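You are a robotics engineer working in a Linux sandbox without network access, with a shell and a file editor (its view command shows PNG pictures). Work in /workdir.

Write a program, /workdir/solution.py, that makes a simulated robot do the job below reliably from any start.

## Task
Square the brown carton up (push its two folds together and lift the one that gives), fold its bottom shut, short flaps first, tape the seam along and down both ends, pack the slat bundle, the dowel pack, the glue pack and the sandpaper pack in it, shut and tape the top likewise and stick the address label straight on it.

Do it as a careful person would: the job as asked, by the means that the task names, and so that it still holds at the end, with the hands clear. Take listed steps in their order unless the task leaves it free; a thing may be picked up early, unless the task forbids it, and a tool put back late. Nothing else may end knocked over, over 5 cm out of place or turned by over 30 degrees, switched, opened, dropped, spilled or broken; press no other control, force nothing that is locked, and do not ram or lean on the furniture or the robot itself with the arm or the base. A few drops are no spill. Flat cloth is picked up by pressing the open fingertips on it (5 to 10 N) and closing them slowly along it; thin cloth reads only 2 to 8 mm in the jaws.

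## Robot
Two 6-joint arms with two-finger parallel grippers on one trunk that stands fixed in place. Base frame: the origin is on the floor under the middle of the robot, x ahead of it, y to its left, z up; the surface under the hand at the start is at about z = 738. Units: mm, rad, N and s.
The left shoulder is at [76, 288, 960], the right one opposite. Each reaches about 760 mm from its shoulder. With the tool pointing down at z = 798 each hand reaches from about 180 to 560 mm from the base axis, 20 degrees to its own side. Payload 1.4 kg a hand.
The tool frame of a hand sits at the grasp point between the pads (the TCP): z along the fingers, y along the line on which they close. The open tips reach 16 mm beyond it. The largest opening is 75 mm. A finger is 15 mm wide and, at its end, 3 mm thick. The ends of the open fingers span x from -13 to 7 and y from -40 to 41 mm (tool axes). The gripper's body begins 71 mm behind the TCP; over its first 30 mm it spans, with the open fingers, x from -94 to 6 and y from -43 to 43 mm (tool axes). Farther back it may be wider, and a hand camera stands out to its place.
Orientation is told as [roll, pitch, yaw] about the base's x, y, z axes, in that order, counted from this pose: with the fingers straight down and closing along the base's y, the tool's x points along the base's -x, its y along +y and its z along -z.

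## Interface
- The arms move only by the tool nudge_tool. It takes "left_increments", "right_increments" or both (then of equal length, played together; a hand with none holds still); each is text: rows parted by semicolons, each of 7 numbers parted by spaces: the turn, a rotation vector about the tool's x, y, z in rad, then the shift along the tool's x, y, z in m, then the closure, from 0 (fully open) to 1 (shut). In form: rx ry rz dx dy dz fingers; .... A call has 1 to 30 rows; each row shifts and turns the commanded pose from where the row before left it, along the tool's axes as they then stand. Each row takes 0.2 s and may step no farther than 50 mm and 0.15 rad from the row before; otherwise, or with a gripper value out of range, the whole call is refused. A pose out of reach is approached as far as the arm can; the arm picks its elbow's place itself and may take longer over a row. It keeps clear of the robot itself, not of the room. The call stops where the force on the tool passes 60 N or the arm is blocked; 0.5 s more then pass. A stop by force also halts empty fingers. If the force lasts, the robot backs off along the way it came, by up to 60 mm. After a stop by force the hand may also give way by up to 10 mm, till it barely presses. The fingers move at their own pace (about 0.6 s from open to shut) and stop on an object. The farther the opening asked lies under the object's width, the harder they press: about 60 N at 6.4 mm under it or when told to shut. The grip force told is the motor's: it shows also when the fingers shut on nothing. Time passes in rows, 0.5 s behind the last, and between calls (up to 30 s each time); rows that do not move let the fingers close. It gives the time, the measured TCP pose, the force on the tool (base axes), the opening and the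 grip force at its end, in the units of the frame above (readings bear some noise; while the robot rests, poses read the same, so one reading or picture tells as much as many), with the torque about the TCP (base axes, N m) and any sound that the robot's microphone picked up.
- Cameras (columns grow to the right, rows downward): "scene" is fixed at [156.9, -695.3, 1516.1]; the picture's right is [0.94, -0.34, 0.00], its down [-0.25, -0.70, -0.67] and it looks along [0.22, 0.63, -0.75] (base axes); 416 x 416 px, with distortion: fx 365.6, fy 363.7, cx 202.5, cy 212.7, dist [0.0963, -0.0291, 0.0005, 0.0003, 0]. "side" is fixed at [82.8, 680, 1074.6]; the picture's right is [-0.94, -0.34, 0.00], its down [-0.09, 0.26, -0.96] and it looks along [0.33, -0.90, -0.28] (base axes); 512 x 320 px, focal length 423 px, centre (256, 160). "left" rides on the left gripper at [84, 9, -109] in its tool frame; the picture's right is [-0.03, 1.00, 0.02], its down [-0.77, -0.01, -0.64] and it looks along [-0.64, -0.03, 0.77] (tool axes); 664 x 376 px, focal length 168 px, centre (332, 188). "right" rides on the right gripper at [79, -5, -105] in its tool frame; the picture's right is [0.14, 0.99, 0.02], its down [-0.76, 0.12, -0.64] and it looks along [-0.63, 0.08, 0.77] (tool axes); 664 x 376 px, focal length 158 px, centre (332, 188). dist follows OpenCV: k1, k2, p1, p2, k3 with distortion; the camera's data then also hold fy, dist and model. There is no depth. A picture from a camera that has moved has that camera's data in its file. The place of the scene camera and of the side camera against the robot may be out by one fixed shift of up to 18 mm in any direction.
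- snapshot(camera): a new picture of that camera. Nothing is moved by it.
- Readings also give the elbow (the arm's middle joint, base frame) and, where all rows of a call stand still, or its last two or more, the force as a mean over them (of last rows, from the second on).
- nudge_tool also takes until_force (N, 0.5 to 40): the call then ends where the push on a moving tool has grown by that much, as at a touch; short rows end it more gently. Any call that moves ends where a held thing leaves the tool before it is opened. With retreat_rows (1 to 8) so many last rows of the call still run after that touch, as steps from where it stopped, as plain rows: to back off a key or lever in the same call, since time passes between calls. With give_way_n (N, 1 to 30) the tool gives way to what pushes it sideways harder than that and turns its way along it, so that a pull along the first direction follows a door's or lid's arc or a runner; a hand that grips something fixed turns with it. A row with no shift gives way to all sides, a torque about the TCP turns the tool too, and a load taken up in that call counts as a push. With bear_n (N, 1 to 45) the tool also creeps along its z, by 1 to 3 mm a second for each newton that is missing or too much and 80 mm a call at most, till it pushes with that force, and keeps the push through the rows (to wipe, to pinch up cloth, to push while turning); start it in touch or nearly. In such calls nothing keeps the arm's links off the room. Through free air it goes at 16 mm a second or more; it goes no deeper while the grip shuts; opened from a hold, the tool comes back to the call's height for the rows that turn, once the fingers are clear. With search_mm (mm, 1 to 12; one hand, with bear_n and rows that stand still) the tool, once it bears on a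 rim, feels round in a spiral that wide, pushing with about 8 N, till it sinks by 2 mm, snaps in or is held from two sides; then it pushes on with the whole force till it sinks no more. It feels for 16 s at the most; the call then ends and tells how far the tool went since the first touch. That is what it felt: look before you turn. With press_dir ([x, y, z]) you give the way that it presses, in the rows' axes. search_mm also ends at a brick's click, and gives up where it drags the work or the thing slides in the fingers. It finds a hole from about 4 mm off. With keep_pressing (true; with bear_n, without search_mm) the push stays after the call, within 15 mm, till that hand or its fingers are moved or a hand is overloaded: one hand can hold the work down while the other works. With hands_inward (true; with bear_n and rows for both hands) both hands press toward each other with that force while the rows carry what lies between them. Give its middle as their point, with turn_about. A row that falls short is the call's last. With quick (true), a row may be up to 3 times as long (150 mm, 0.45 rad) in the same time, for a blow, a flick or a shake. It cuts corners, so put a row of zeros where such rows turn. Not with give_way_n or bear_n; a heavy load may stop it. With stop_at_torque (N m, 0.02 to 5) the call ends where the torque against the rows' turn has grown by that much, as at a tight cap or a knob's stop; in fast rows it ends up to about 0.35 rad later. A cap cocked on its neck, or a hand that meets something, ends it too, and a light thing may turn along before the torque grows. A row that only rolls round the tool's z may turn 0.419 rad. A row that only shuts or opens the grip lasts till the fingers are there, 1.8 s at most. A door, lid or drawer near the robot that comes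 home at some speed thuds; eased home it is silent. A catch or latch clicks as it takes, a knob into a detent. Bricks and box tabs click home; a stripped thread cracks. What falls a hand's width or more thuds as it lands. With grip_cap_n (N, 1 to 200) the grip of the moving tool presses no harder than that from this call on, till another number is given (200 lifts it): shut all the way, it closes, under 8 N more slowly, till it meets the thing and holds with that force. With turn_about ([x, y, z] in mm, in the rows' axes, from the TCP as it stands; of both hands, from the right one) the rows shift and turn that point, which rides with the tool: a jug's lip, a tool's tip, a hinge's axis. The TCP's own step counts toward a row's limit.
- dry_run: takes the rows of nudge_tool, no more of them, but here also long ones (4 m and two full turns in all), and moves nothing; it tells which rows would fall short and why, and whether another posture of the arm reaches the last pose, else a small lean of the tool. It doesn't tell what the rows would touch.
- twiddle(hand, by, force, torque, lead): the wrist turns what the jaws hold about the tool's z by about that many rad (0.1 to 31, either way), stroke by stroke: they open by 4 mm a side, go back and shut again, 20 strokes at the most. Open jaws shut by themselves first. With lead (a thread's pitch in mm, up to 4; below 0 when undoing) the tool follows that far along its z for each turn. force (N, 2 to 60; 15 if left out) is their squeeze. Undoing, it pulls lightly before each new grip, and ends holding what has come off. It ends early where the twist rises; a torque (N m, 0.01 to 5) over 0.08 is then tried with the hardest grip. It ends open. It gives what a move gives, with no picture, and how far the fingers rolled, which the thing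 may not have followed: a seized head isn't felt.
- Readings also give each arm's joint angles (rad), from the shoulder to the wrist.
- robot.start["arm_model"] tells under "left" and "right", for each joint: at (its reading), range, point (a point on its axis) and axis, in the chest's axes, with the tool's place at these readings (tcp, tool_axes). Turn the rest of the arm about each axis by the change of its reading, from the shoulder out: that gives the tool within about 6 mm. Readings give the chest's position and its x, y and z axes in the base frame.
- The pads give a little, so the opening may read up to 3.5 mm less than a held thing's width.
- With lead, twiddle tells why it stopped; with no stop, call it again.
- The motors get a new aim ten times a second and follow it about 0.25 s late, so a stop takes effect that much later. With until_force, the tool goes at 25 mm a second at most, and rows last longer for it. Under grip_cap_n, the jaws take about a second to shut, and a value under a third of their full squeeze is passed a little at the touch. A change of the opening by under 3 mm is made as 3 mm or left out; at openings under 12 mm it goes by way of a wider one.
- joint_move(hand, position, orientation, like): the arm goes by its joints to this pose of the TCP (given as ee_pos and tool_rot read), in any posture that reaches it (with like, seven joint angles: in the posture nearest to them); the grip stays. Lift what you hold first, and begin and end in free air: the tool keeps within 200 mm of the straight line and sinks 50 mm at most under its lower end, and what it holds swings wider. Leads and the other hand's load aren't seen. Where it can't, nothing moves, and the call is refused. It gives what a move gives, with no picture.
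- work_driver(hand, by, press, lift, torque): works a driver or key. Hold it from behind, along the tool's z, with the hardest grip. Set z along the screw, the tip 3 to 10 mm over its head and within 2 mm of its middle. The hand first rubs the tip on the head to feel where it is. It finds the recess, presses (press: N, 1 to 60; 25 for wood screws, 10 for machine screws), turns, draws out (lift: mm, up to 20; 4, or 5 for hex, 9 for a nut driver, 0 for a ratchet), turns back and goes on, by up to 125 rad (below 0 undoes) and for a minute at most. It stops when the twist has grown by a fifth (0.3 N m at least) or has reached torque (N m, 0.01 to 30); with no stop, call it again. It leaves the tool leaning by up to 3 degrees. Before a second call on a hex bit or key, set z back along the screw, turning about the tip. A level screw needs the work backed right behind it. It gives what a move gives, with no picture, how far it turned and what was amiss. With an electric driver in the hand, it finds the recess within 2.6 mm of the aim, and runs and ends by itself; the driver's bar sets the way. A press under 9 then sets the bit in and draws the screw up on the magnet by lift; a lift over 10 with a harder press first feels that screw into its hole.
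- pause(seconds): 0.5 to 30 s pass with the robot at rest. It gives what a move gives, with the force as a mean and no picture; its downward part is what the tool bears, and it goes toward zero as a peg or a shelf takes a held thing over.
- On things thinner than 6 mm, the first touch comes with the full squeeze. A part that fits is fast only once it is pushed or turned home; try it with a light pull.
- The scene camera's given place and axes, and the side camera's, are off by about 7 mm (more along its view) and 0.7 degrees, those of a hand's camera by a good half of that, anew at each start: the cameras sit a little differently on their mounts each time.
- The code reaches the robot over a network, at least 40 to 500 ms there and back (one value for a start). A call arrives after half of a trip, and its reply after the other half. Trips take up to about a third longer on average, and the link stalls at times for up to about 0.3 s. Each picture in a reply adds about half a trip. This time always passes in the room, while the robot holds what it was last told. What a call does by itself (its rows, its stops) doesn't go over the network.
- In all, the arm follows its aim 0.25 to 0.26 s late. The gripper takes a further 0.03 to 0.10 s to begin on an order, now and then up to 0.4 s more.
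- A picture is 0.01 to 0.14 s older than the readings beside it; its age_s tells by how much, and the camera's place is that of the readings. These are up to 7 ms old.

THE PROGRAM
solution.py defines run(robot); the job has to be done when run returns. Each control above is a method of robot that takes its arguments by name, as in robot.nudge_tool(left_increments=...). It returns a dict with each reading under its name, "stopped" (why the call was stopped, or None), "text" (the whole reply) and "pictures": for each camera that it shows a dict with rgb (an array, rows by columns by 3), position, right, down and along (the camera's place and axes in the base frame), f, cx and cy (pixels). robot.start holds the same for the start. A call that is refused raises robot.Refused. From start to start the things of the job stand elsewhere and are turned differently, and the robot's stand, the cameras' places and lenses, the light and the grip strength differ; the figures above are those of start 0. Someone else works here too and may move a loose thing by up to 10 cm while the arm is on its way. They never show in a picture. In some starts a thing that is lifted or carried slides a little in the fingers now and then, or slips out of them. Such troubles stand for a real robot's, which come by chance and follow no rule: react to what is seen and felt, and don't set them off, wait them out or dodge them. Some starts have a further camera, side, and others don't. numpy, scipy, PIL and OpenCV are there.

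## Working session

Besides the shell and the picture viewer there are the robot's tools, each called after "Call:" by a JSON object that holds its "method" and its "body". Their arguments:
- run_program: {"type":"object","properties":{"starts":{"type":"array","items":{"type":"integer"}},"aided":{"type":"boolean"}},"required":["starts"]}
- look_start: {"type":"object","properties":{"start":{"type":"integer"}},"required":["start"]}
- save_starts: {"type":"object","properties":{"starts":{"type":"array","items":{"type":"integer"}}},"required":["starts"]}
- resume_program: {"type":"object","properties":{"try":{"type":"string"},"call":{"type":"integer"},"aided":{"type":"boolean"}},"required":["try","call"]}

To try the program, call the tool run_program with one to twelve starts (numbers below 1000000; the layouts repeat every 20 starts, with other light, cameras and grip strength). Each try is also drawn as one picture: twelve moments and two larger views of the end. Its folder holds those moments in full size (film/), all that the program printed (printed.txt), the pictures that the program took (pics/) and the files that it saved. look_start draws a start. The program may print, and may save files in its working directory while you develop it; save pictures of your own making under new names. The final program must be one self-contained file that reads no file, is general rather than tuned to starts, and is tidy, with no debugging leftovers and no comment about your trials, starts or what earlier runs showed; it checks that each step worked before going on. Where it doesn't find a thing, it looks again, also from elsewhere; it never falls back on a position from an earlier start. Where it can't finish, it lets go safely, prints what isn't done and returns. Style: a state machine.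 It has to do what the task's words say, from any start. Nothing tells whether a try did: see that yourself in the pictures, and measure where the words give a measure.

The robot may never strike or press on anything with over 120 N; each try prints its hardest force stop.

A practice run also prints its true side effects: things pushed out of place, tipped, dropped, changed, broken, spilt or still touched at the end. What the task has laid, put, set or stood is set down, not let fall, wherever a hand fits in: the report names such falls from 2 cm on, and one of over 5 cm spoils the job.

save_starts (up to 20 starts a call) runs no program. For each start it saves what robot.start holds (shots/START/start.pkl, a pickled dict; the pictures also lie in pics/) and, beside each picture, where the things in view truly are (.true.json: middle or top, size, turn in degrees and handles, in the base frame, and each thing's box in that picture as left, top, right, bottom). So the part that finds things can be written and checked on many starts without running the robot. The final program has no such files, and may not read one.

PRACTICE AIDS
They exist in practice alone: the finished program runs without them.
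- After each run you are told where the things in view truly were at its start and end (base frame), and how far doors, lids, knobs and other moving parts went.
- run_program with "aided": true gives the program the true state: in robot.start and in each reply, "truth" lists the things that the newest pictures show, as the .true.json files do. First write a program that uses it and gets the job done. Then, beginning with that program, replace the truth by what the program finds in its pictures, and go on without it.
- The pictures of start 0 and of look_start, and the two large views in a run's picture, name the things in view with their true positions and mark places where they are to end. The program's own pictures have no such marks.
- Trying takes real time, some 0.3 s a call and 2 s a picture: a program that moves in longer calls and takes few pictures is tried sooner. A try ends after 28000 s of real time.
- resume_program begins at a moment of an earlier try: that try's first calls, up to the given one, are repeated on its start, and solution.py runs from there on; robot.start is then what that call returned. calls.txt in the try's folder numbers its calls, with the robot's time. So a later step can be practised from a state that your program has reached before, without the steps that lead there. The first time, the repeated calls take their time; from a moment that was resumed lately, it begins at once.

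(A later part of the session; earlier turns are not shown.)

```bash
cd /workdir/dev; cat bench.py
```

```text
# ---------------------------------------------------------------- what is known of the bench, and skills for working at it
HOME = vec(-0.3, 0.0, 1.5, 1.2, 1.7, -0.2)
ASIDE = vec(-0.9, 0.0, 1.6, 1.2, 2.2, -0.2)
SURVEY = [HOME, (0.1, 0.5, 1.9, 1.3, 0.9, 1.1), (-0.5, 0.2, 2.2, 0.3, 1.1, 1.9), (0.1, 0.2, 2.3, -0.2, 1.3, 1.9),
          (0.5, 0.5, 1.4, 1.4, 2.1, 1.1), (-0.7, -0.1, 1.7, 1.3, 1.8, -0.4), (0.3, 0.6, 1.7, 1.1, 2.5, -1.6),
          (0.0, 0.2, 2.3, 1.0, 2.4, -1.8), (0.7, 0.1, 2.2, 1.4, 1.6, -1.8)]
HEADINGS = {"tape gun": range(-90, 91, 10), "flat carton": range(-132, -47, 6), "label": range(-40, 41, 10),
            "leaflet": range(-21, 22, 3)}
GUN_BALLS = vec((-140, -17, 0, 18), (-110, -17, 0, 18), (-80, -17, 0, 18), (140, -49, 14, 15), (140, -49, -14, 15),
                (128, -20, 16, 10), (128, -20, -16, 10), (100, -25, -12, 17),
                *[(35 + 30 * math.cos(a), 9 + 30 * math.sin(a), 0, 29) for a in np.radians(range(0, 360, 60))])
GUN_WEIGHT, GUN_CENTRE = 4.5, vec(15, -5, 0)
GRAIN_DEPTH = 1.0                       # mm by which the table's grain seems to lie under its top
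NEAR = 18.0                             # mm by which a thing may be off its expected place without a new plan


def balls_in_hand(thing, grip):
    """Balls that cover a held thing, in tool axes."""
    if thing.name == "tape gun":
        balls = GUN_BALLS
    else:
        (length, width), radius = thing.half[:2] - thing.half[2], thing.half[2]
        balls = vec(*[(x, y, 0, radius) for x in np.linspace(-length, length, 5) for y in (-width, width)])
    return np.column_stack([apply(inverse(grip), balls[:, :3]), balls[:, 3]])


def pack_grips(pack):
    """Tool poses in a pack's axes that take it by its width, and how much each is liked."""
    grips, liking = [], []
    alongs = (0, -20, 20, -38, 38) if pack.half[0] > 80 else (0,)
    for along, pitch, roll, flip in itertools.product(alongs, (0, -15, 15, 30, 42, -30), (0, -12, 12), (0, 1)):
        R = placed(along, 0, 0, math.pi * flip) @ about(0, rad(roll)) @ about(1, -rad(pitch)) @ frame((0, 0, 0), DOWN)
        lowest = apply(R, [(x, y, 16) for x in (-13, 7) for y in (-35, 35)])[:, 2].min()
        grips.append(shifted(R, -2 * R[:3, 0] * EX + EZ * (max(5 - pack.half[2], pack.half[2] - 24) - lowest)))
        liking.append(-abs(pitch) / 8 - abs(roll) - abs(along) / 8)
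    return np.array(grips), np.array(liking)


def pinches(half_width, depth):
    """Tool poses that pinch a sheet near its edge (x is the sheet's normal, z points over the edge)."""
    grips = []
    for slant, along, flip in itertools.product(np.radians(range(-90, 91, 15)), np.linspace(-half_width, half_width, 7), (1, -1)):
        fingers = vec(0, -math.sin(slant), -math.cos(slant))
        grip = frame((0, along, depth), aim(fingers, flip * np.cross(EX, fingers)))
        body = np.column_stack([apply(grip, HAND_BALLS[:, :3]), HAND_BALLS[:, 3]])
        if gap_to_box(body, frame((0, 0, depth - 100)), vec(0, half_width + 15, 114)).min() > 3:
            grips.append(grip)
    return np.array(grips)


def above(hand, T, rise):
    """Tool poses over these. High up, the arm gets there only with the fingers leaning outward."""
    foot = placed(*np.moveaxis(T[..., :3, 3], -1, 0), np.arctan2(T[..., 1, 3] - 300 * SIDE[hand], T[..., 0, 3] - 60))
    along_jaws = rise * EZ - min(rise, 115) * T[..., 2:3, 1] * T[..., :3, 1]
    return shifted(foot @ about(1, -rad(max(rise - 115, 0) / 6)) @ inverse(foot) @ T, along_jaws)


def drawn_back(T, distance=55):
    return T @ placed(0, 0, -distance)


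class Bench:
    def __init__(self, robot):
        self.arms = Arms(robot)
        self.table, self.floor = None, 740.0
        self.things, self.packed, self.lost = {}, [], []
        self.carton = self.last_seen = None
        self.clarity = 0.55             # how well the carton has fitted its pictures of late
        self.doubts = []                # where a thing and the hand were when a quick look missed it
        self.held = {}                  # hand: the thing and the tool's pose in its axes

    # ------------------------------------------------------------ room to move
    def around(self, *without):
        """Boxes for the table, the walls behind and beside it, and the things on it but the carton."""
        skipped = [*without, *self.packed, *(thing for thing, _ in self.held.values())]
        boxes = [(self.table, TABLE_HALF * (3, 3, 1)), (self.table @ frame(TABLE_HALF * (2, 0, 0)), TABLE_HALF * (1, 3, 20)),
                 (self.table @ frame(TABLE_HALF * (0, -2.05, 0)), TABLE_HALF * (3, 1, 20))]
        return boxes + [box for thing in self.things.values() if thing not in skipped for box in thing.boxes()]

    def scene(self, *without):
        return self.around(*without) + self.carton.boxes()

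    def on_table(self, points, margin=0.0):
        return covered(points, [(self.table, TABLE_HALF)], -margin)

    def plan(self, options, scenes, purpose):
        """The way for each hand that works. A hand that doesn't is taken out of the other's way."""
        score, ways = choose(options, scenes)
        if score < ENOUGH:
            raise Trouble(f"there is no room to {purpose}")
        for hand, way in ways.items():
            if OTHER[hand] not in ways:
                q = np.vstack([self.arms.joints(hand), joints_for(hand, options[hand].poses[way])[0]])
                self.make_way(OTHER[hand], arm_balls(hand, np.linspace(q[:-1], q[1:], 3).reshape(-1, 6), 40).reshape(1, -1, 4),
                              scenes[len(scenes) // 2] + scenes[-1])
        return ways

    def handiest(self, options, scenes):
        return max(options, key=lambda h: rate(h, options[h], scenes).max())

    def make_way(self, hand, balls, boxes):
        own = self.arms.balls(hand)
        if (gap_between(own, balls)[0] < 70 or gap_to_boxes(own, boxes)[0] < 30) and not len(self.arms.carried[hand]):
            self.take_view(hand, self.carton.pose()[:3, 3], avoid=balls, boxes=boxes)

    def go(self, goals):
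        """Takes the hands to free poses, one after the other."""
        arms = self.arms
        room = {h: arm_balls(h, joints_for(h, T)[0], arms.width(h), arms.carried[h]) for h, T in goals.items()}
        gap = lambda h: gap_between(room[h], arms.balls(OTHER[h]))[0]
        order = sorted(goals, key=gap, reverse=True)
        if gap(order[0]) < 15 or not arms.route(order[0], goals[order[0]], self.scene()):
            arms.travel(OTHER[order[0]], tool_pose(OTHER[order[0]], ASIDE), self.scene())
        for hand in order:
            arms.travel(hand, goals[hand], self.scene())

    def back_off(self, hand):
        """Draws a hand away from whatever it is close to."""
        T = self.arms.pose(hand)
        ways = np.array([unit(d) for d in itertools.product((-1, 0, 1), (-1, 0, 1), (0, 1, 3)) if any(d)] + [-T[:3, 2]])
        poses = shifted(T, ways[:, None] * vec(20, 40, 60)[:, None])
        q, margin = joints_for(hand, poses)
        balls = arm_balls(hand, q.reshape(-1, 6), self.arms.width(hand), self.arms.carried[hand])
        gaps = np.min([gap_to_self(hand, balls), gap_between(balls, self.arms.balls(OTHER[hand])),
                       gap_to_boxes(balls, self.scene())], 0).reshape(-1, 3)
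        merit = np.minimum(gaps, 30).sum(1) - 15 * ways @ T[:3, 2] + 2000 * np.minimum(margin.min(1) - 0.04, 0)
        self.arms.move({hand: [T, poses[merit.argmax(), -1]]}, step=15)

    # ------------------------------------------------------------ looking
    def take_stock(self, views):
        """Learns the arms' errors, the table and where everything lies from views of the whole table."""
        errors, height, _ = calibrate(views, self.arms.errors, self.floor, [match_marks], (20, 20, 8, 8, 3, 3, 1.5, 1.5, 1, 1))
        errors, height, _ = calibrate(views, errors, height, [match_grain], (6, 3, 2, 1, 1, 1))
        flat = self.find_all(views, find_table(views, height), ["tape gun", "flat carton"])["flat carton"]
        for tolerances in ((4, 2, 1, 1), (1, 0.5, 0.5, 0.5)):
            errors, height, share = calibrate(views, errors, height, [match_marks, match_grain], tolerances, flat.boxes())
        if share < 0.4:
            raise Trouble("the views of the table don't agree")
        height += GRAIN_DEPTH
        self.table, self.floor = find_table(views, height), height
        self.things = self.find_all(views, self.table, KINDS)
        self.arms.errors = errors
        self.arms.aimed = {h: self.arms.pose(h) for h in HANDS}
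        self.carton = self.last_seen = Carton(0, 0, height, 0, SQUARE, rad(88)).moved(self.things.pop("flat carton").pose)

    @staticmethod
    def find_all(views, table, names):
        """Finds the things one by one; of the packs, which are much alike, always the clearest first."""
        found, (ahead, aside, _) = {}, apply(inverse(table), MAP).transpose(2, 0, 1)
        while len(found) < len(names):
            waiting = [Thing(name) for name in names if name not in found]
            sightings = [(thing, thing.search(views, table, [box for other in found.values() for box in other.boxes()],
                                              {"leaflet": ahead > 0, "label": aside < 150}.get(thing.name, True),
                                              yaw_of(table) + np.radians(HEADINGS.get(thing.name, range(0, 180, 12)))))
                         for thing in (waiting if waiting[0].name in PACKS else waiting[:1])]
            thing, sighting = max(sightings, key=lambda s: s[1][2])
            thing.pose, thing.half, thing.clarity = sighting
            if thing.clarity < 0.1:
                raise Trouble(f"the {thing.name} isn't found")
            found[thing.name] = thing
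        return found

    def take_view(self, hand, target, distances=(290, 400), avoid=None, boxes=(), unlike=(), facing=EZ):
        """Takes a hand to where its camera sees the target's face, from another side than the cameras at unlike."""
        poses = viewpoints(target, distances)
        scores, q = rate(hand, Options(poses[:, None], self.arms.width(hand), touching=0), [self.around()]), joints_for(hand, poses)[0]
        poses, q = poses[scores >= 20], q[scores >= 20]
        if not len(q):
            raise Trouble(f"the {hand} camera can't get a view")
        balls, sights = arm_balls(hand, q, self.arms.width(hand)), (poses @ CAMERA)[:, :3, 3] - target
        others = [self.arms.balls(OTHER[hand])] + ([] if avoid is None else [avoid])
        gap = np.min([gap_between(balls, b) - 35 for b in others] + [gap_to_boxes(balls, [*self.scene(), *boxes])], 0)
        merit = np.minimum(gap, 40) - 2 * np.abs(q - self.arms.joints(hand)).max(1) + np.minimum(SIDE[hand] * poses[:, 1, 3] - 100, 0) / 12
        sights /= np.linalg.norm(sights, axis=1, keepdims=True)
        merit += 80 * np.minimum(sights @ facing, 0.5)
        for eye in unlike:
            merit -= 20 * np.maximum(sights @ unit(eye - target), 0.3)
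        self.arms.travel(hand, poses[merit.argmax()] if gap[merit.argmax()] > 5 else tool_pose(hand, ASIDE), self.scene())

    def views_of(self, target, hands, distances=(290, 400), views=()):
        """These views and one more from each of the hands, each from another side."""
        views = list(views)
        for hand in hands:
            if not len(self.arms.carried[hand]):
                self.take_view(hand, target, distances, unlike=[view.pose[:3, 3] for view in views])
                views.append(self.arms.look(hand))
        return views

    def see_carton(self, views, reach=10, tries=0, least=0.45):
        guesses = [self.carton]
        if reach > 100:
            guesses += [self.carton._replace(pitch=pitch, yaw=self.carton.yaw + rad(turned), shear=0.0)
                        for pitch, turned in ((0.0, 0), (0.0, 90), (SQUARE, 0), (SQUARE, 180))]
        fits = [guess.fit(views, reach, tries) for guess in guesses]
        if tries and apart(self.last_seen.pose(), self.carton.pose()) > NEAR:
            fits.append(self.last_seen.fit(views, reach, tries // 2))
        carton, fit = max(fits, key=lambda found: found[1] + 0.04 * (found is fits[0]))
        NOTE.append("q%.2f" % fit)
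        if fit < least * self.clarity:
            return False
        self.carton = self.last_seen = carton
        self.clarity = np.clip(0.7 * self.clarity + 0.3 * fit, 0.4, 0.7)
        return True

    def inspect(self):
        """Looks the carton over from two sides, and from more, and farther afield, if that leaves doubt."""
        views = []
        for distances, *search in (((290, 400), 30, 8, 0.65), ((330, 460), 80, 30, 0.6), ((380, 520), 130, 25, 0.5)):
            views = self.views_of(self.carton.pose()[:3, 3], HANDS, distances, views)
            if self.see_carton(views, *search):
                return
        raise Trouble("the carton isn't found")

    def is_new_doubt(self, pose):
        """Notes that a quick look has missed a thing at this pose. If it did so before and the thing was there, the view is to blame."""
        case = np.r_[pose[:3, 3], min((self.arms.tip(h) for h in HANDS), key=lambda tip: np.linalg.norm(tip - pose[:3, 3]))]
        self.doubts.append(case)
        return all(np.abs(case - other).max() > 10 for other in self.doubts[:-1])

    def glance(self):
        """Looks at the carton from where the hands are, just before they touch it."""
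        before = self.carton
        if not self.see_carton([self.arms.look(h) for h in HANDS]) or apart(before.pose(), self.carton.pose()) > NEAR:
            if self.is_new_doubt(before.pose()):
                raise Moved("the carton has moved")
            self.carton = before

    def see_thing(self, thing, views, reach):
        others = [box for other in self.things.values() if other is not thing for box in other.boxes()] + [self.footprint(self.carton)]
        yaws = yaw_of(thing.pose) + np.radians(range(-84, 85, 12) if thing.name in PACKS else range(-50, 51, 10))
        pose, half, fit = thing.fit(views, self.floor, *thing.pose[:2, 3], yaw_of(thing.pose))
        if fit < 0.7 * thing.clarity:
            pose, half, fit = thing.search(views, self.table, others, np.linalg.norm(MAP[..., :2] - thing.pose[:2, 3], axis=-1) < reach, yaws)
        NOTE.append("fit %.2f/%.2f" % (fit, thing.clarity))
        if fit > 0.55 * thing.clarity:
            thing.pose, thing.half = pose, half
        return fit > 0.55 * thing.clarity

    def examine(self, thing):
        """Finds a thing again from close by, or else from farther off."""
        hand, views = "left" if thing.pose[1, 3] > 0 else "right", []
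        for distances, reach in (((200, 330), 130), ((300, 450), 250), ((350, 520), 700)):
            views = self.views_of(thing.pose[:3, 3], [hand] * 2, distances, views)
            if self.see_thing(thing, views, reach):
                return
        raise Trouble(f"the {thing.name} isn't found")

    def check_on(self, thing, hand):
        """Looks at a thing from over it, just before the hand touches it."""
        before = thing.pose
        if not self.see_thing(thing, [self.arms.look(hand)], 130) or apart(before, thing.pose) > NEAR:
            thing.pose = before
            if self.is_new_doubt(before):
                self.examine(thing)
                raise Moved(f"the {thing.name} has moved")

    @staticmethod
    def footprint(carton, margin=0.0):
        lying = carton.pitch > 1
        return carton.place(), vec(124 + 87 * abs(math.sin(carton.shear)), 136 if lying else 89, 0) + margin

    # ------------------------------------------------------------ pushing with the fingertips
    def plan_touch(self, points, scenes, purpose, turns=None):
        """How to turn the shut hands so that their fingertips can go through these points."""
        turns = turns or {h: TURNS for h in points}
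        ways = self.plan({h: Options(tips_at(points[h], turns[h])) for h in points}, scenes, purpose)
        for hand in points:
            self.arms.grip(hand, 0)
        return {h: turns[h][way] for h, way in ways.items()}

    @staticmethod
    def touching(hand, R, point, force=(0, 0, 0), tip=TIP):
        return leaning(hand, frame(point - R @ tip, R), force, tip)

    @staticmethod
    def shove_options(start, goal, contacts, steepness):
        """For fingertips that push a thing along; a contact is a point of its side and the way out from there."""
        stages = [(start, 22, 50), (start, 18, 0), (blend(start, goal, 0.5), 8, 0), (goal, 8, 0), (goal, 22, 50)]
        options = {}
        for h, (point, out) in contacts.items():
            turns = TURNS[(TURNS[:, 2, 2] < -steepness) & ((TURNS[:, :, 2] @ stages[2][0][:3, :3] @ out < 0.45) | (len(contacts) == 1))]
            options[h] = Options(tips_at([apply(T, point + gap * out + up * EZ) for T, gap, up in stages], turns), liking=-10 * turns[:, 2, 2])
        return options, [stage[0] for stage in stages]

    def feel_table(self, poses):
        """Lowers the fingertips to the table; poses gives each hand's pose at a height. Tells the heights at which they touch."""
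        heights = {h: -9.0 for h in HANDS}
        for _ in range(2):
            self.arms.move({h: poses(h, heights[h] - 2) for h in HANDS}, step=10, rows=2)
            heights = {h: self.arms.tip(h)[2] - self.floor for h in HANDS}
        if max(heights.values()) > 12:
            raise Trouble("the fingers have come down on something")
        return heights

    def shove(self, start, goal, contacts, steepness, clamp, scene_at, check):
        """Pushes a thing along with fingertips. With a clamping force they go right down to the table."""
        options, stages = self.shove_options(start, goal, contacts, steepness)
        ways = self.plan(options, [scene_at(T) for T in stages], "push it along")

        def pose(hand, T, gap, up=0.0, force=0.0):
            point, out = contacts[hand]
            tip = apply(T, point + gap * out + (up + table[hand]) * EZ)
            return self.touching(hand, options[hand].poses[ways[hand], 0, :3, :3], tip, -force * T[:3, :3] @ out)

        table = {h: 0.0 for h in HANDS}
        for hand in contacts:
            self.arms.grip(hand, 0)
        self.go({h: pose(h, start, 22, 50) for h in contacts})
        start = check()
        self.arms.move({h: pose(h, start, 18, 25) for h in contacts}, step=10)
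        if clamp:
            table = self.feel_table(lambda h, up: pose(h, start, 18, up))
        way = [blend(start, goal, s) for s in np.linspace(0, 1 + 8 / apart(start, goal), 12)]
        for steps in ([(start, 18), (start, 3), *[(T, 3, 0, clamp) for T in way]], [(goal, 3), (goal, 18), (goal, 22, 50)]):
            self.arms.move({h: [pose(h, *step) for step in steps] for h in contacts}, step=10)

    def slide_carton(self, goal):
        """Slides the lying carton between two fingertips at its folds, or turns the shut one by its walls."""
        carton, start = self.carton, self.carton.place()
        if carton.pitch:
            fold = 204 if carton.shear > 1 else 124
            choices = [{h: (vec(-SIDE[h] * fold, ahead, 0.5), -SIDE[h] * EX) for h in HANDS} for ahead in (0, 35, -35, 70, -70, 100, 115)]
        else:
            way, height = np.sign(wrap(yaw_of(goal) - carton.yaw)), top_of(carton)[2, 3] - self.floor - 25
            choices = [{h: (s * SIDE[h] * point + height * EZ, s * SIDE[h] * out) for h in HANDS} for s in (1, -1)
                       for point, out in ((vec(-80 * way, 89, 0), EY), (vec(124, 55 * way, 0), EX))]
        scene_at = lambda T: self.around() + carton.moved(T).boxes()

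        def rating(place, contacts):
            options, stages = self.shove_options(start, place, contacts, 0.7)
            return min(choose(options, [scene_at(T) for T in stages])[0], 20)

        def check():
            self.glance()
            return self.carton.place()

        tries = []
        for place in (goal, blend(start, goal, 0.6), shifted(start, (goal - start)[:3, 3] * 0.4), blend(start, goal, 0.3)):
            tries += [(rating(place, contacts), place, contacts) for contacts in choices]
            score, place, contacts = max(tries, key=lambda t: t[0])
            if score >= 12:
                break
        self.shove(start, place, contacts, 0.7, 4.0 if carton.pitch else 0.0, scene_at, check)
        self.carton = self.carton.moved(place)
        self.inspect()

    # ------------------------------------------------------------ picking up and putting down
    def carry_options(self, thing, grips, liking, goals, rise):
        """For each hand, every grip with every goal: over the thing, at it, over the goal and at that."""
        last = (goals[:, None] @ grips).reshape(-1, 4, 4)
        first, liking = np.tile(thing.pose @ grips, (len(goals), 1, 1)), np.broadcast_to(liking, (len(goals), len(grips))).ravel()
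        return {h: Options(np.stack([above(h, first, 55), first, above(h, last, rise), last], 1), self.jaws_for(thing) - 8, liking=liking)
                for h in HANDS}

    @staticmethod
    def width_of(thing):
        return 2 * (GUN_HANDLE[1] if thing.name == "tape gun" else thing.half)[1]

    def jaws_for(self, thing):
        return min(self.width_of(thing) + 26, WIDEST)

    def holds(self, hand):
        return hand in self.held and abs(self.arms.width(hand) - self.width_of(self.held[hand][0])) < 10

    def pick(self, thing, hand, grip, rise):
        arms = self.arms
        arms.grip(hand, self.jaws_for(thing))
        self.go({hand: above(hand, thing.pose @ grip, 55)})
        self.check_on(thing, hand)
        arms.move({hand: [above(hand, thing.pose @ grip, up) for up in (45, 0)]}, step=12)
        arms.grip(hand, 0, 200 if thing.name == "tape gun" else 22)
        grip = inverse(thing.pose) @ blend(thing.pose @ grip, arms.pose(hand), 0.5)
        self.held[hand], arms.carried[hand] = (thing, grip), balls_in_hand(thing, grip)
        if thing.name == "tape gun":
            arms.weight[hand] = GUN_WEIGHT, apply(inverse(grip), GUN_CENTRE)
        if self.holds(hand):
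            arms.move({hand: above(hand, thing.pose @ grip, rise)}, step=12)
        if not self.holds(hand):
            raise Trouble(f"the {thing.name} isn't in the hand")

    def put_down(self, hand, goal, rise=55):
        """Lowers the held thing, which hangs over its goal, and lets go of it."""
        arms, (thing, grip) = self.arms, self.held[hand]
        if self.holds(hand):
            arms.move({hand: [above(hand, goal @ grip, up) for up in (min(rise, 115), 10, -3)]}, step=15, rows=3)
        if not self.holds(hand):
            raise Trouble(f"the {thing.name} has slipped out")
        arms.weight[hand] = 0.0, TIP
        arms.move({hand: shifted(goal @ grip, -3 * EZ)}, rows=3)
        arms.grip(hand, min(arms.width(hand) + 14, WIDEST))
        self.forget_load(hand)
        thing.pose = goal
        arms.move({hand: [above(hand, goal @ grip, up) for up in (np.clip(rise, 55, 115), max(rise, 55))]}, step=20)

    def forget_load(self, hand):
        del self.held[hand]
        self.arms.carried[hand], self.arms.weight[hand] = NO_BALLS, (0.0, TIP)

    def is_free(self, thing, poses, zones=(), margin=22.0):
        """Whether the thing would lie on the table at these poses, off all other things and out of the zones."""
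        boxes = thing.boxes(np.eye(4))
        spread = np.stack(np.meshgrid(np.linspace(-1, 1, 5), (-1, 1), 0), -1).reshape(-1, 3)
        rim = np.vstack([apply(part, spread * half) for part, half in boxes])
        points = rim @ poses[..., :3, :3].swapaxes(-1, -2) + poses[..., None, :3, 3]
        others = [box for other in self.things.values() if other is not thing for box in other.boxes()] + [self.footprint(self.carton)]
        borne = self.on_table(points[..., len(spread) * (len(boxes) > 1):, :], margin)
        return borne.all(-1) & ~(covered(points, others, margin) | covered(points, zones)).any(-1)
```

```bash
cd /workdir/dev; cat find.py things.py carton.py
```

```text
# ---------------------------------------------------------------- fitting shapes made of boxes to pictures
def first_hit(eye, rays, poses, halves):
    """How many of its own lengths each ray goes before it meets a box."""
    start = np.einsum("ba,bac->bc", eye - poses[:, :3, 3], poses[:, :3, :3])[:, None]
    slowness = 1 / (rays @ poses[:, :3, :3] + 1e-9)
    middle, span = -start * slowness, halves[:, None] * np.abs(slowness)
    near, far = (middle - span).max(-1), (middle + span).min(-1)
    return np.where((near < far) & (far > 0), near, np.inf).min(0)


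def edge_points(halves, spacing):
    """Points along the edges of boxes: the box, the edge's axis and the place in half sizes."""
    rows = np.array([(box, axis, *np.roll(((2 * k + 1) / n - 1, u, v), axis))
                     for (box, axis), n in np.ndenumerate(np.int32(2 * halves / spacing + 0.5))
                     for k in range(n) for u in (-1, 1) for v in (-1, 1)])
    return rows[:, 0].astype(int), rows[:, 1].astype(int), rows[:, 2:]


def tint(red, yellow, light=0.0):
    """Weights for the logarithms of red, green and blue that tell how much redder, yellower and lighter a colour is."""
    return vec(red, yellow - red, -yellow) + light / 3


OFFSETS = np.arange(-16, 17)
VIEW_PLAY = 2.0                         # mm by which a view may be out of place


def bell(shifts, width):
    return np.exp(-0.5 * ((OFFSETS - np.reshape(shifts, (-1, 1))) / width) ** 2) / (math.sqrt(2 * math.pi) * width)


class Trace(NamedTuple):
    """The pieces of a shape's edges that a view shows, and the odds that each lies so many paces across its way."""
    pieces: np.ndarray
    across: np.ndarray = np.zeros((0, 3))
    weight: np.ndarray = np.zeros(0)
    odds: np.ndarray = np.zeros((0, len(OFFSETS)))


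class Shape:
    """Boxes whose poses and half sizes follow from rows of values. Its tint sets it off from what lies behind it."""

    def __init__(self, boxes, example, tint, spacing, inner_edges):
        self.boxes, self.tint, self.spacing, self.inner_edges = boxes, np.float32(tint), spacing, inner_edges
        self.box, self.axis, self.place = edge_points(boxes(np.array([example]))[1][0], spacing)

    def build(self, rows):
        """For each row, the boxes' poses and half sizes and the middles of the pieces of their edges."""
        poses, halves = self.boxes(np.array(rows))
        own = poses[:, self.box]
        return poses, halves, np.einsum("npab,npb->npa", own[..., :3, :3], self.place * halves[:, self.box]) + own[..., :3, 3]

    def trace(self, view, poses, halves, points, pace):
        eye = view.pose[:3, 3]
        hit = lambda places: first_hit(eye, places - eye, poses, halves)
        ways = poses[self.box, :3, self.axis]
        distance = np.linalg.norm(points - eye, axis=1, keepdims=True)
        across = np.cross((points - eye) / distance, ways)
        weight = np.linalg.norm(across, axis=1, keepdims=True)
        across /= weight
        pieces = np.flatnonzero(view.shows(view.project(points)))
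        pieces = pieces[hit(points[pieces]) > 0.998]
        rim = sum(s * np.isfinite(hit(points[pieces] + 4 * s * across[pieces])) for s in (1, -1))
        if not self.inner_edges:
            outer = (rim != 0) & np.isinf(hit(points[pieces] - rim[:, None] * across[pieces]))
            pieces, rim = pieces[outer], rim[outer]
        if not len(pieces):
            return Trace(pieces)
        points, ways, distance, across, weight = (a[pieces] for a in (points, ways, distance, across, weight))
        middle, sights, rim = view.project(points)[:, None], (points - eye) / distance, rim[:, None]
        along, aside = (view.project(points + way)[:, None] - middle for way in (ways, across))
        pixels = middle + np.float32(pace * np.arange(-18, 19))[:, None] * aside
        colours = sum(view.colours(pixels + k * self.spacing / 4.6 * along) for k in range(-2, 3)) / 5
        grey, tint = colours.mean(-1), colours @ self.tint
        edge = (np.tanh(4 * np.abs(grey[:, 3:-1] - grey[:, 1:-3]))
                + np.tanh(rim * (tint[:, 4:] + tint[:, 3:-1] - tint[:, 1:-3] - tint[:, :-4]))).clip(0) ** 2
        missing = np.where(rim, 0.2, 0.6)
        # Pieces that lie over one another in the picture share their weight.
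        overlap = ((1 - np.abs(across @ sights.T) * distance / 9).clip(0) * (across @ across.T) ** 8
                   * (1 - cdist(sights, sights) * distance / (self.spacing * weight + 1)).clip(0))
        return Trace(pieces, across, weight[:, 0] / overlap.sum(1), missing + (1 - missing) * edge / (edge.mean(1, keepdims=True) + 0.01))

    def evidence(self, rows, views, slack=2.5):
        """How strongly the views speak for each row, with edges that may be off by slack mm, and how many pieces they show."""
        pace, totals = slack / 2, []
        for parts in zip(*self.build(rows)):
            traces = [self.trace(view, *parts, pace) for view in views]
            totals.append(np.sum([(t.weight @ np.log(t.odds @ bell(0, 2)[0]), t.weight.sum()) for t in traces], 0))
        return np.transpose(totals)

    def settle(self, values, spread, views, paces=(3, 1.7, 1)):
        """Draws the edges onto those in the views, and gives the values that do so."""
        count = len(values)
        values, spread, x = np.array(values), np.array(spread), np.zeros(count + 3 * len(views))
        for pace in paces:
            poses, halves, points = self.build(values + spread * (x[:count] + 0.01 * np.eye(count + 1, count, -1)))
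            traces = [self.trace(view, poses[0], halves[0], points[0], pace) for view in views]
            slopes = np.vstack([np.c_[np.einsum("kpa,pa->pk", points[1:, t.pieces] - points[0, t.pieces], t.across) / 0.01,
                                      np.kron(own, VIEW_PLAY * t.across)] for t, own in zip(traces, np.eye(len(views)))]) / pace
            odds, weight, first = np.vstack([t.odds for t in traces]), 0.4 * np.hstack([t.weight for t in traces]), x.copy()
            for width in np.geomspace(3.5, 1.6, 10):
                shifts = slopes @ (x - first)
                shares, misses = (odds - 0.1) * bell(shifts, width), (OFFSETS - shifts[:, None]) / width
                total = shares.sum(1) + 0.1
                pull = (shares * misses).sum(1) / total
                firmness = np.clip(1 + pull ** 2 - ((shares * misses ** 2).sum(1) + 0.1) / total, 0.25, 1)
                x += np.linalg.solve(slopes.T * (weight * firmness) @ slopes / width ** 2 + np.eye(len(x)), slopes.T @ (weight * pull) / width - x)
        return values + spread * x[:count]


MAP_STEP = 4.0
MAP = np.stack(np.meshgrid(np.arange(-160, 1040, MAP_STEP), np.arange(-880, 800, MAP_STEP), [0.0], indexing="ij"), -1)[:, :, 0]


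def colour_map(views, height):
    """The colours on a level plane, mostly from the views that look down most steeply, and where any view sees it."""
    total, weights, points = 0.0, 0.0, MAP + (0, 0, height)
    for view in views:
        pixels = view.project(points)
        weight = view.shows(pixels) * ((view.pose[2, 3] - height) ** 2 / ((points - view.pose[:3, 3]) ** 2).sum(-1)) ** 4
        total, weights = total + weight[..., None] * view.colours(pixels), weights + weight
    return np.float32(total / (weights[..., None] + 1e-12)), weights > 1e-5


def covered(points, boxes, margin=0.0):
    """Which points lie over or under one of these upright boxes."""
    inside = np.zeros(points.shape[:-1], bool)
    for pose, half in boxes:
        inside |= (np.abs((points - pose[:3, 3]) @ pose[:3, :2]) < half[:2] + margin).all(-1)
    return inside


def spots(boxes, image, valid, allowed, yaws):
    """Where (x, y, yaw) the plan of some boxes stands out from what lies round it, and by how much; the best first."""
    size = int(max(np.linalg.norm(np.abs(pose[:2, 3]) + half[:2]) for pose, half in boxes) / MAP_STEP) + 8
    patch = MAP[:2 * size + 1, :2 * size + 1] - MAP[size, size]
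    layers, scores = np.float32(np.dstack([image * valid, image * image * valid, valid])), []
    for yaw in yaws:
        turned, parts = [(about(2, yaw) @ pose, half) for pose, half in boxes], []
        for kernel in (covered(patch, turned, -2), covered(patch, turned, 20) & ~covered(patch, turned, 4)):
            first, second, share = cv2.split(cv2.filter2D(layers, -1, np.float32(kernel / kernel.sum()), borderType=cv2.BORDER_CONSTANT))
            share = np.maximum(share, 1e-3)
            parts.append((first / share, np.sqrt(np.abs(second / share - (first / share) ** 2)), share))
        (inside, uneven, inside_share), (ring, _, ring_share) = parts
        scores.append(np.where(allowed & (inside_share > 0.5) & (ring_share > 0.3), (inside - ring - 0.5 * uneven) * inside_share, -1))
    score, best = np.max(scores, 0), np.argmax(scores, 0)
    least = max(0.5 * score.max(), 0.03)
    while score.max() > least:
        at = np.unravel_index(score.argmax(), score.shape)
        yield (*MAP[at][:2], yaws[best[at]], score[at])
        score[np.linalg.norm(MAP - MAP[at], axis=-1) < 45] = -1


# ---------------------------------------------------------------- the table and the things on it
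TABLE_HALF = vec(372, 675, 50)
PACKS = ("slat bundle", "sandpaper pack", "glue pack", "dowel pack")
KINDS = {  # half sizes, the share by which they vary, and pairs of tints that may set its top and its rim off from the table
    "tape gun": ((153, 62, 29), 0, [(tint(1, 0.2), tint(1.4, 2.2))]),
    "flat carton": ((205, 135.5, 5.5), 0, [(tint(*hue, 0.3), 4 * tint(*hue)) for hue in ((-0.2, 1), (0.6, 0.8), (1, 0), (0.6, -0.8))]),
    "label": ((57, 38, 38), 0, [(tint(0, 0, 0.6), tint(0.2, 0.4, 1.2))]),
    "leaflet": ((30, 210, 1), 0, [(tint(-1, -1.4, 0.6), tint(-0.7, -0.3, 2))]),
    "dowel pack": ((42, 23.5, 16), 0.04, [(tint(-2, 0), tint(-5, 1))]),
    "sandpaper pack": ((49.5, 25.5, 12), 0.04, [(tint(1.2, 1, 0.2), tint(2, 2, 0.3))]),
    "slat bundle": ((100, 22.5, 11.5), 0.01, [(tint(-0.2, -0.2, 1), tint(0.4, 0))]),
    "glue pack": ((54.5, 20, 17), 0.04, [(tint(-1, -1.4, 0.6), tint(-4, -5)), (tint(-1.4, 0, 0.6), tint(-5, 2))]),
}
GUN_HANDLE = (placed(-91, -17.5, 0), vec(60, 11, 15))
LEAFLET = (placed(65, 0, 131) @ about(1, rad(35.5)), vec(2, 210, 163))
LEAFLET_FOOT = (placed(-17, 0, 0), vec(14, 215, 1))
LABEL = (placed(0, 0, 38), vec(57, 38, 0.2))
FEEDER = (placed(27, 0, 0), vec(59, 60, 37))
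LOOKS = {"tape gun": [GUN_HANDLE] + [(placed(35, 9, 0, rad(30 * k)), vec(52.5, 14.2, 24)) for k in range(6)],
         "leaflet": [LEAFLET], "label": [LABEL]}
BULK = {"tape gun": [GUN_HANDLE, (placed(35, 9, 0), vec(50, 50, 29)), (placed(112, -28, 0, rad(-30)), vec(48, 22, 29))],
        "leaflet": [(placed(90, 0, 0), vec(120, 235, 3)), LEAFLET], "label": [(placed(14, 0, 0), vec(74, 64, 41))]}


def find_table(views, height):
    """The table as a box. Its edges are lines at its height on which the views agree."""
    slopes, count = 0.0, 1.0
    for view in views:
        pixels = view.project(MAP + (0, 0, height))
        seen = cv2.erode(np.uint8(view.shows(pixels)), np.ones((7, 7)))[..., None, None]
        slopes, count = slopes + seen * np.stack(np.gradient(cv2.GaussianBlur(view.colours(pixels), (0, 0), 1.5), axis=(0, 1)), -1), count + seen

    def best_place(yaw):
        axes = about(2, yaw)[:2, :2]
        steep = np.linalg.norm(slopes.reshape(-1, 3, 2) @ axes, axis=1)
        votes, places = np.maximum(steep - 2 * steep[:, ::-1], 0) / (steep.sum(1, keepdims=True) + 0.02), MAP[..., :2].reshape(-1, 2) @ axes
        score, middle = 0.0, []
        for axis, middles in enumerate((np.arange(380, 720, 4), np.arange(-300, 200, 4))):
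            counts, bins = np.histogram(places[:, axis], 600, (-1200, 1200), weights=votes[:, axis])
            lines = np.convolve(counts, (-1, -1, -1, -1, 0, 1, 2, 2, 2, 1, 0, -1, -1, -1, -1), "same")
            both = sum(np.interp(middles + s * TABLE_HALF[axis], bins[1:] - 2, lines) for s in (1, -1))
            score, middle = score + both.max(), middle + [middles[both.argmax()]]
        return score, *(axes @ middle), height, yaw

    guesses = [place[1:] for place in sorted(map(best_place, np.radians(range(-45, 46))))[-12:]]
    top = Shape(lambda rows: (placed(*rows.T)[:, None], np.tile(TABLE_HALF * (1, 1, 0.01), (len(rows), 1, 1))), guesses[0], (0, 0, 0), 40, False)
    rows = [top.settle(guess, (15, 15, 0, 0.02), views, (5, 2.5)) for guess in guesses]
    return placed(*rows[top.evidence(rows, views, 6.0)[0].argmax()]) @ placed(0, 0, -TABLE_HALF[2])


class Thing:
    """Something that stands on the table; its pose is that of its middle. The label's is half way up its feeder."""

    def __init__(self, name):
        self.name, self.half, self.tint = name, vec(*KINDS[name][0]), KINDS[name][2][0][1]
        self.pose, self.clarity = None, 0.0

    def boxes(self, pose=None):
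        pose = self.pose if pose is None else pose
        return [Solid(pose @ part, half) for part, half in BULK.get(self.name, [(np.eye(4), self.half)])]

    def looks(self, rows):
        """Its boxes for rows of x, y, the table's height, yaw and scale."""
        poses = placed(rows[:, 0], rows[:, 1], rows[:, 2] + rows[:, 4] * self.half[2], rows[:, 3])[:, None]
        parts, halves = map(np.array, zip(*LOOKS.get(self.name, [(np.eye(4), self.half)])))
        return poses @ parts, rows[:, None, 4:] * halves

    def fit(self, views, height, x, y, yaw):
        """Fits its shape near a place, and at first sight its size too; gives its pose, half sizes and how well it fits."""
        size, guess = self.half.max(), (x, y, height, yaw, 1)
        shape = Shape(self.looks, guess, self.tint, 10 if size < 200 else 16, self.name in PACKS)
        spread = 8 + size / 12, 8 + size / 12, 1.5, 0.03 + 10 / size, 0 if self.clarity else KINDS[self.name][1]
        values = shape.settle(guess, spread, views, (4.5, 3, 2, 1.4, 1))
        x, y, _, yaw, scale = values
        total, seen = shape.evidence([values], views, 3.0)[:, 0]
        return placed(x, y, height + scale * self.half[2], yaw), scale * self.half, total / (seen + 8) * (abs(scale - 1) < 0.12)

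    def search(self, views, table, others, allowed, yaws):
        """Looks for it on a map of the table and fits its shape where it may be."""
        height = table[2, 3] + TABLE_HALF[2]
        colours, seen = colour_map(views, height + self.half[2] * (2 if self.name == "label" else 1.3))
        valid = seen & covered(MAP, [(table, TABLE_HALF)], -4) & ~covered(MAP, others, 8)
        plan = {"tape gun": LOOKS["tape gun"], "leaflet": [LEAFLET_FOOT]}.get(self.name, [(np.eye(4), self.half)])
        found = []
        for top_tint, self.tint in KINDS[self.name][2]:
            for *place, contrast in itertools.islice(spots(plan, colours @ top_tint, valid, allowed, yaws), 5):
                pose, _, fit = self.fit(views, height, *place)
                if not covered(pose[:3, 3], others):
                    found.append((fit * contrast, self.tint, pose))
        if not found:
            return None, self.half, 0.0
        NOTE.append(found)
        _, self.tint, pose = max(found, key=lambda f: f[0])
        return self.fit(views, height, *pose[:2, 3], yaw_of(pose))


# ---------------------------------------------------------------- the carton
SQUARE = math.pi / 2
REACH_OF_WALL, HINGE_HEIGHT, FLAP, TOP = (122.0, 87.0), (46.5, 50.5), 86.0, 52.5


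class Carton(NamedTuple):
    """Its x runs along the seam and its z toward the end in work. That end points up, or sideways at a square pitch.

    The sides are numbered round z from +x, so 0 and 2 bear the short flaps. A flap's angle grows as it is folded in."""
    x: float
    y: float
    floor: float
    yaw: float
    pitch: float = 0.0
    shear: float = 0.0
    flap0: float = 0.0
    flap1: float = 0.0
    flap2: float = 0.0
    flap3: float = 0.0
    other_flaps: float = 0.0

    def angle(self, side):
        return self[6 + side]

    def is_shut(self):
        return min(self.flap1, self.flap3) > rad(80)

    def folded(self, sides, angle):
        return self._replace(**{f"flap{side}": angle for side in sides})

    def moved(self, place):
        return self._replace(x=place[..., 0, 3], y=place[..., 1, 3], yaw=yaw_of(place))

    def place(self):
        return placed(self.x, self.y, self.floor, self.yaw)

    def lowest_edge(self):
        """How far the edge that it is tipped over lies beside its middle and under it."""
        aside, under = REACH_OF_WALL[1] * np.cos(self.shear) + 2, TOP + (FLAP - 2) * np.cos(self.other_flaps)
        return under * np.sin(self.pitch) - aside * np.cos(self.pitch), aside * np.sin(self.pitch) + under * np.cos(self.pitch)

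    def foot(self):
        return placed(0, self.lowest_edge()[0], 0)

    def off_the_trunk(self):
        (trunk, half), rim = TRUNK[0], apply(self.pose(), [(x, -89, z) for x in (-124, 124) for z in range(-50, 141, 10)])
        front, _, top = trunk[:3, 3] + half + 14
        return self._replace(x=self.x + np.minimum(front - rim[:, 0], 2 * (top - rim[:, 2]) + 20).max(initial=0))

    def pose(self):
        return placed(self.x, self.y, self.floor + self.lowest_edge()[1], self.yaw) @ about(0, self.pitch)

    def hinge(self, side, angle=0.0):
        """The pose of a flap at this angle: x out of its outer face, z from the middle of the hinge to its edge."""
        reach, height = REACH_OF_WALL[side % 2], HINGE_HEIGHT[side % 2]
        wall = (placed(reach * np.sin(self.shear), reach * np.cos(self.shear), height, SQUARE) if side % 2
                else placed(reach, 0, height, -self.shear))
        return self.pose() @ about(2, math.pi * (side // 2)) @ wall @ about(1, -angle)

    def boxes(self, without=()):
        boxes = []
        for side in range(4):
            hinge, width, height = self.hinge(side), REACH_OF_WALL[1 - side % 2], HINGE_HEIGHT[side % 2]
            flap = vec(2, width - 4, FLAP / 2)
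            boxes += [(hinge @ placed(0, 0, -height), vec(2, width, height)),
                      (hinge @ placed(0, 0, -2 * height) @ about(1, self.other_flaps) @ placed(0, 0, -FLAP / 2), flap)]
            if side not in without:
                boxes.append((hinge @ about(1, -self.angle(side)) @ placed(0, 0, FLAP / 2), flap))
        return boxes

    def leeway(self, reach):
        """How far each of its values may be off, if its place may be off by reach mm."""
        shear = 0.02 if self.other_flaps else min(reach / 90, 0.4) if self.pitch else 0.06
        flaps = 0.0 if self.is_shut() else 0.03 if self.shear > rad(30) else 0.14
        return vec(reach, reach, 1.5, reach / 200, 0, shear, *[flaps] * 4, 0)

    def fit(self, views, reach, tries):
        """The carton near this one that fits the views best, and how well. With tries, its place and flaps are searched for."""
        rng, shape = np.random.default_rng(0), CARTON_SHAPE

        def best(rows, lead):
            """The first row, which is the expected one, unless the views speak for another by more than its lead."""
            return Carton(*rows[np.argmax(shape.evidence(rows, views, 3.0)[0] + lead * np.eye(len(rows))[0])])._replace(floor=self.floor)

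        starts = self + self.leeway(reach) * rng.normal(size=(tries, len(self))) * (np.arange(len(self)) < 6)
        if self.pitch and not self.other_flaps:
            starts[::2, 5] = np.radians(rng.uniform(0, 88, len(starts[::2])))
        carton = best([shape.settle(self, self.leeway(10), views)] + [shape.settle(start, self.leeway(40), views, (9, 6, 3.5, 2)) for start in starts], 2)
        for side in (1, 3, 0, 2) if tries and not self.pitch else (1,) * (tries > 0 and carton.shear < rad(30)):
            if side % 2 or max(carton.flap1, carton.flap3) < rad(15):
                carton = best([carton] + [carton.folded([side], rad(angle)) for angle in range(*((-42, 95) if side % 2 else (-12, 115)), 6)], 12)
        carton = Carton(*shape.settle(carton, self.leeway(10), views, (1.7, 1)))
        own = [shape.evidence([shape.settle(carton, 4.0 * (np.arange(len(self)) < 3), [view], (2, 1))], [view]) for view in views]
        total, seen = np.sum(own, 0)[:, 0]
        return carton._replace(floor=self.floor), total / (seen + 8)


def carton_panels(rows):
    poses, halves = zip(*Carton(*rows.T).boxes())
    return np.stack(poses, 1), np.tile(halves, (len(rows), 1, 1))


CARTON_SHAPE = Shape(carton_panels, Carton(0, 0, 0, 0), tint(5.7, 3.5), 16, True)
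```

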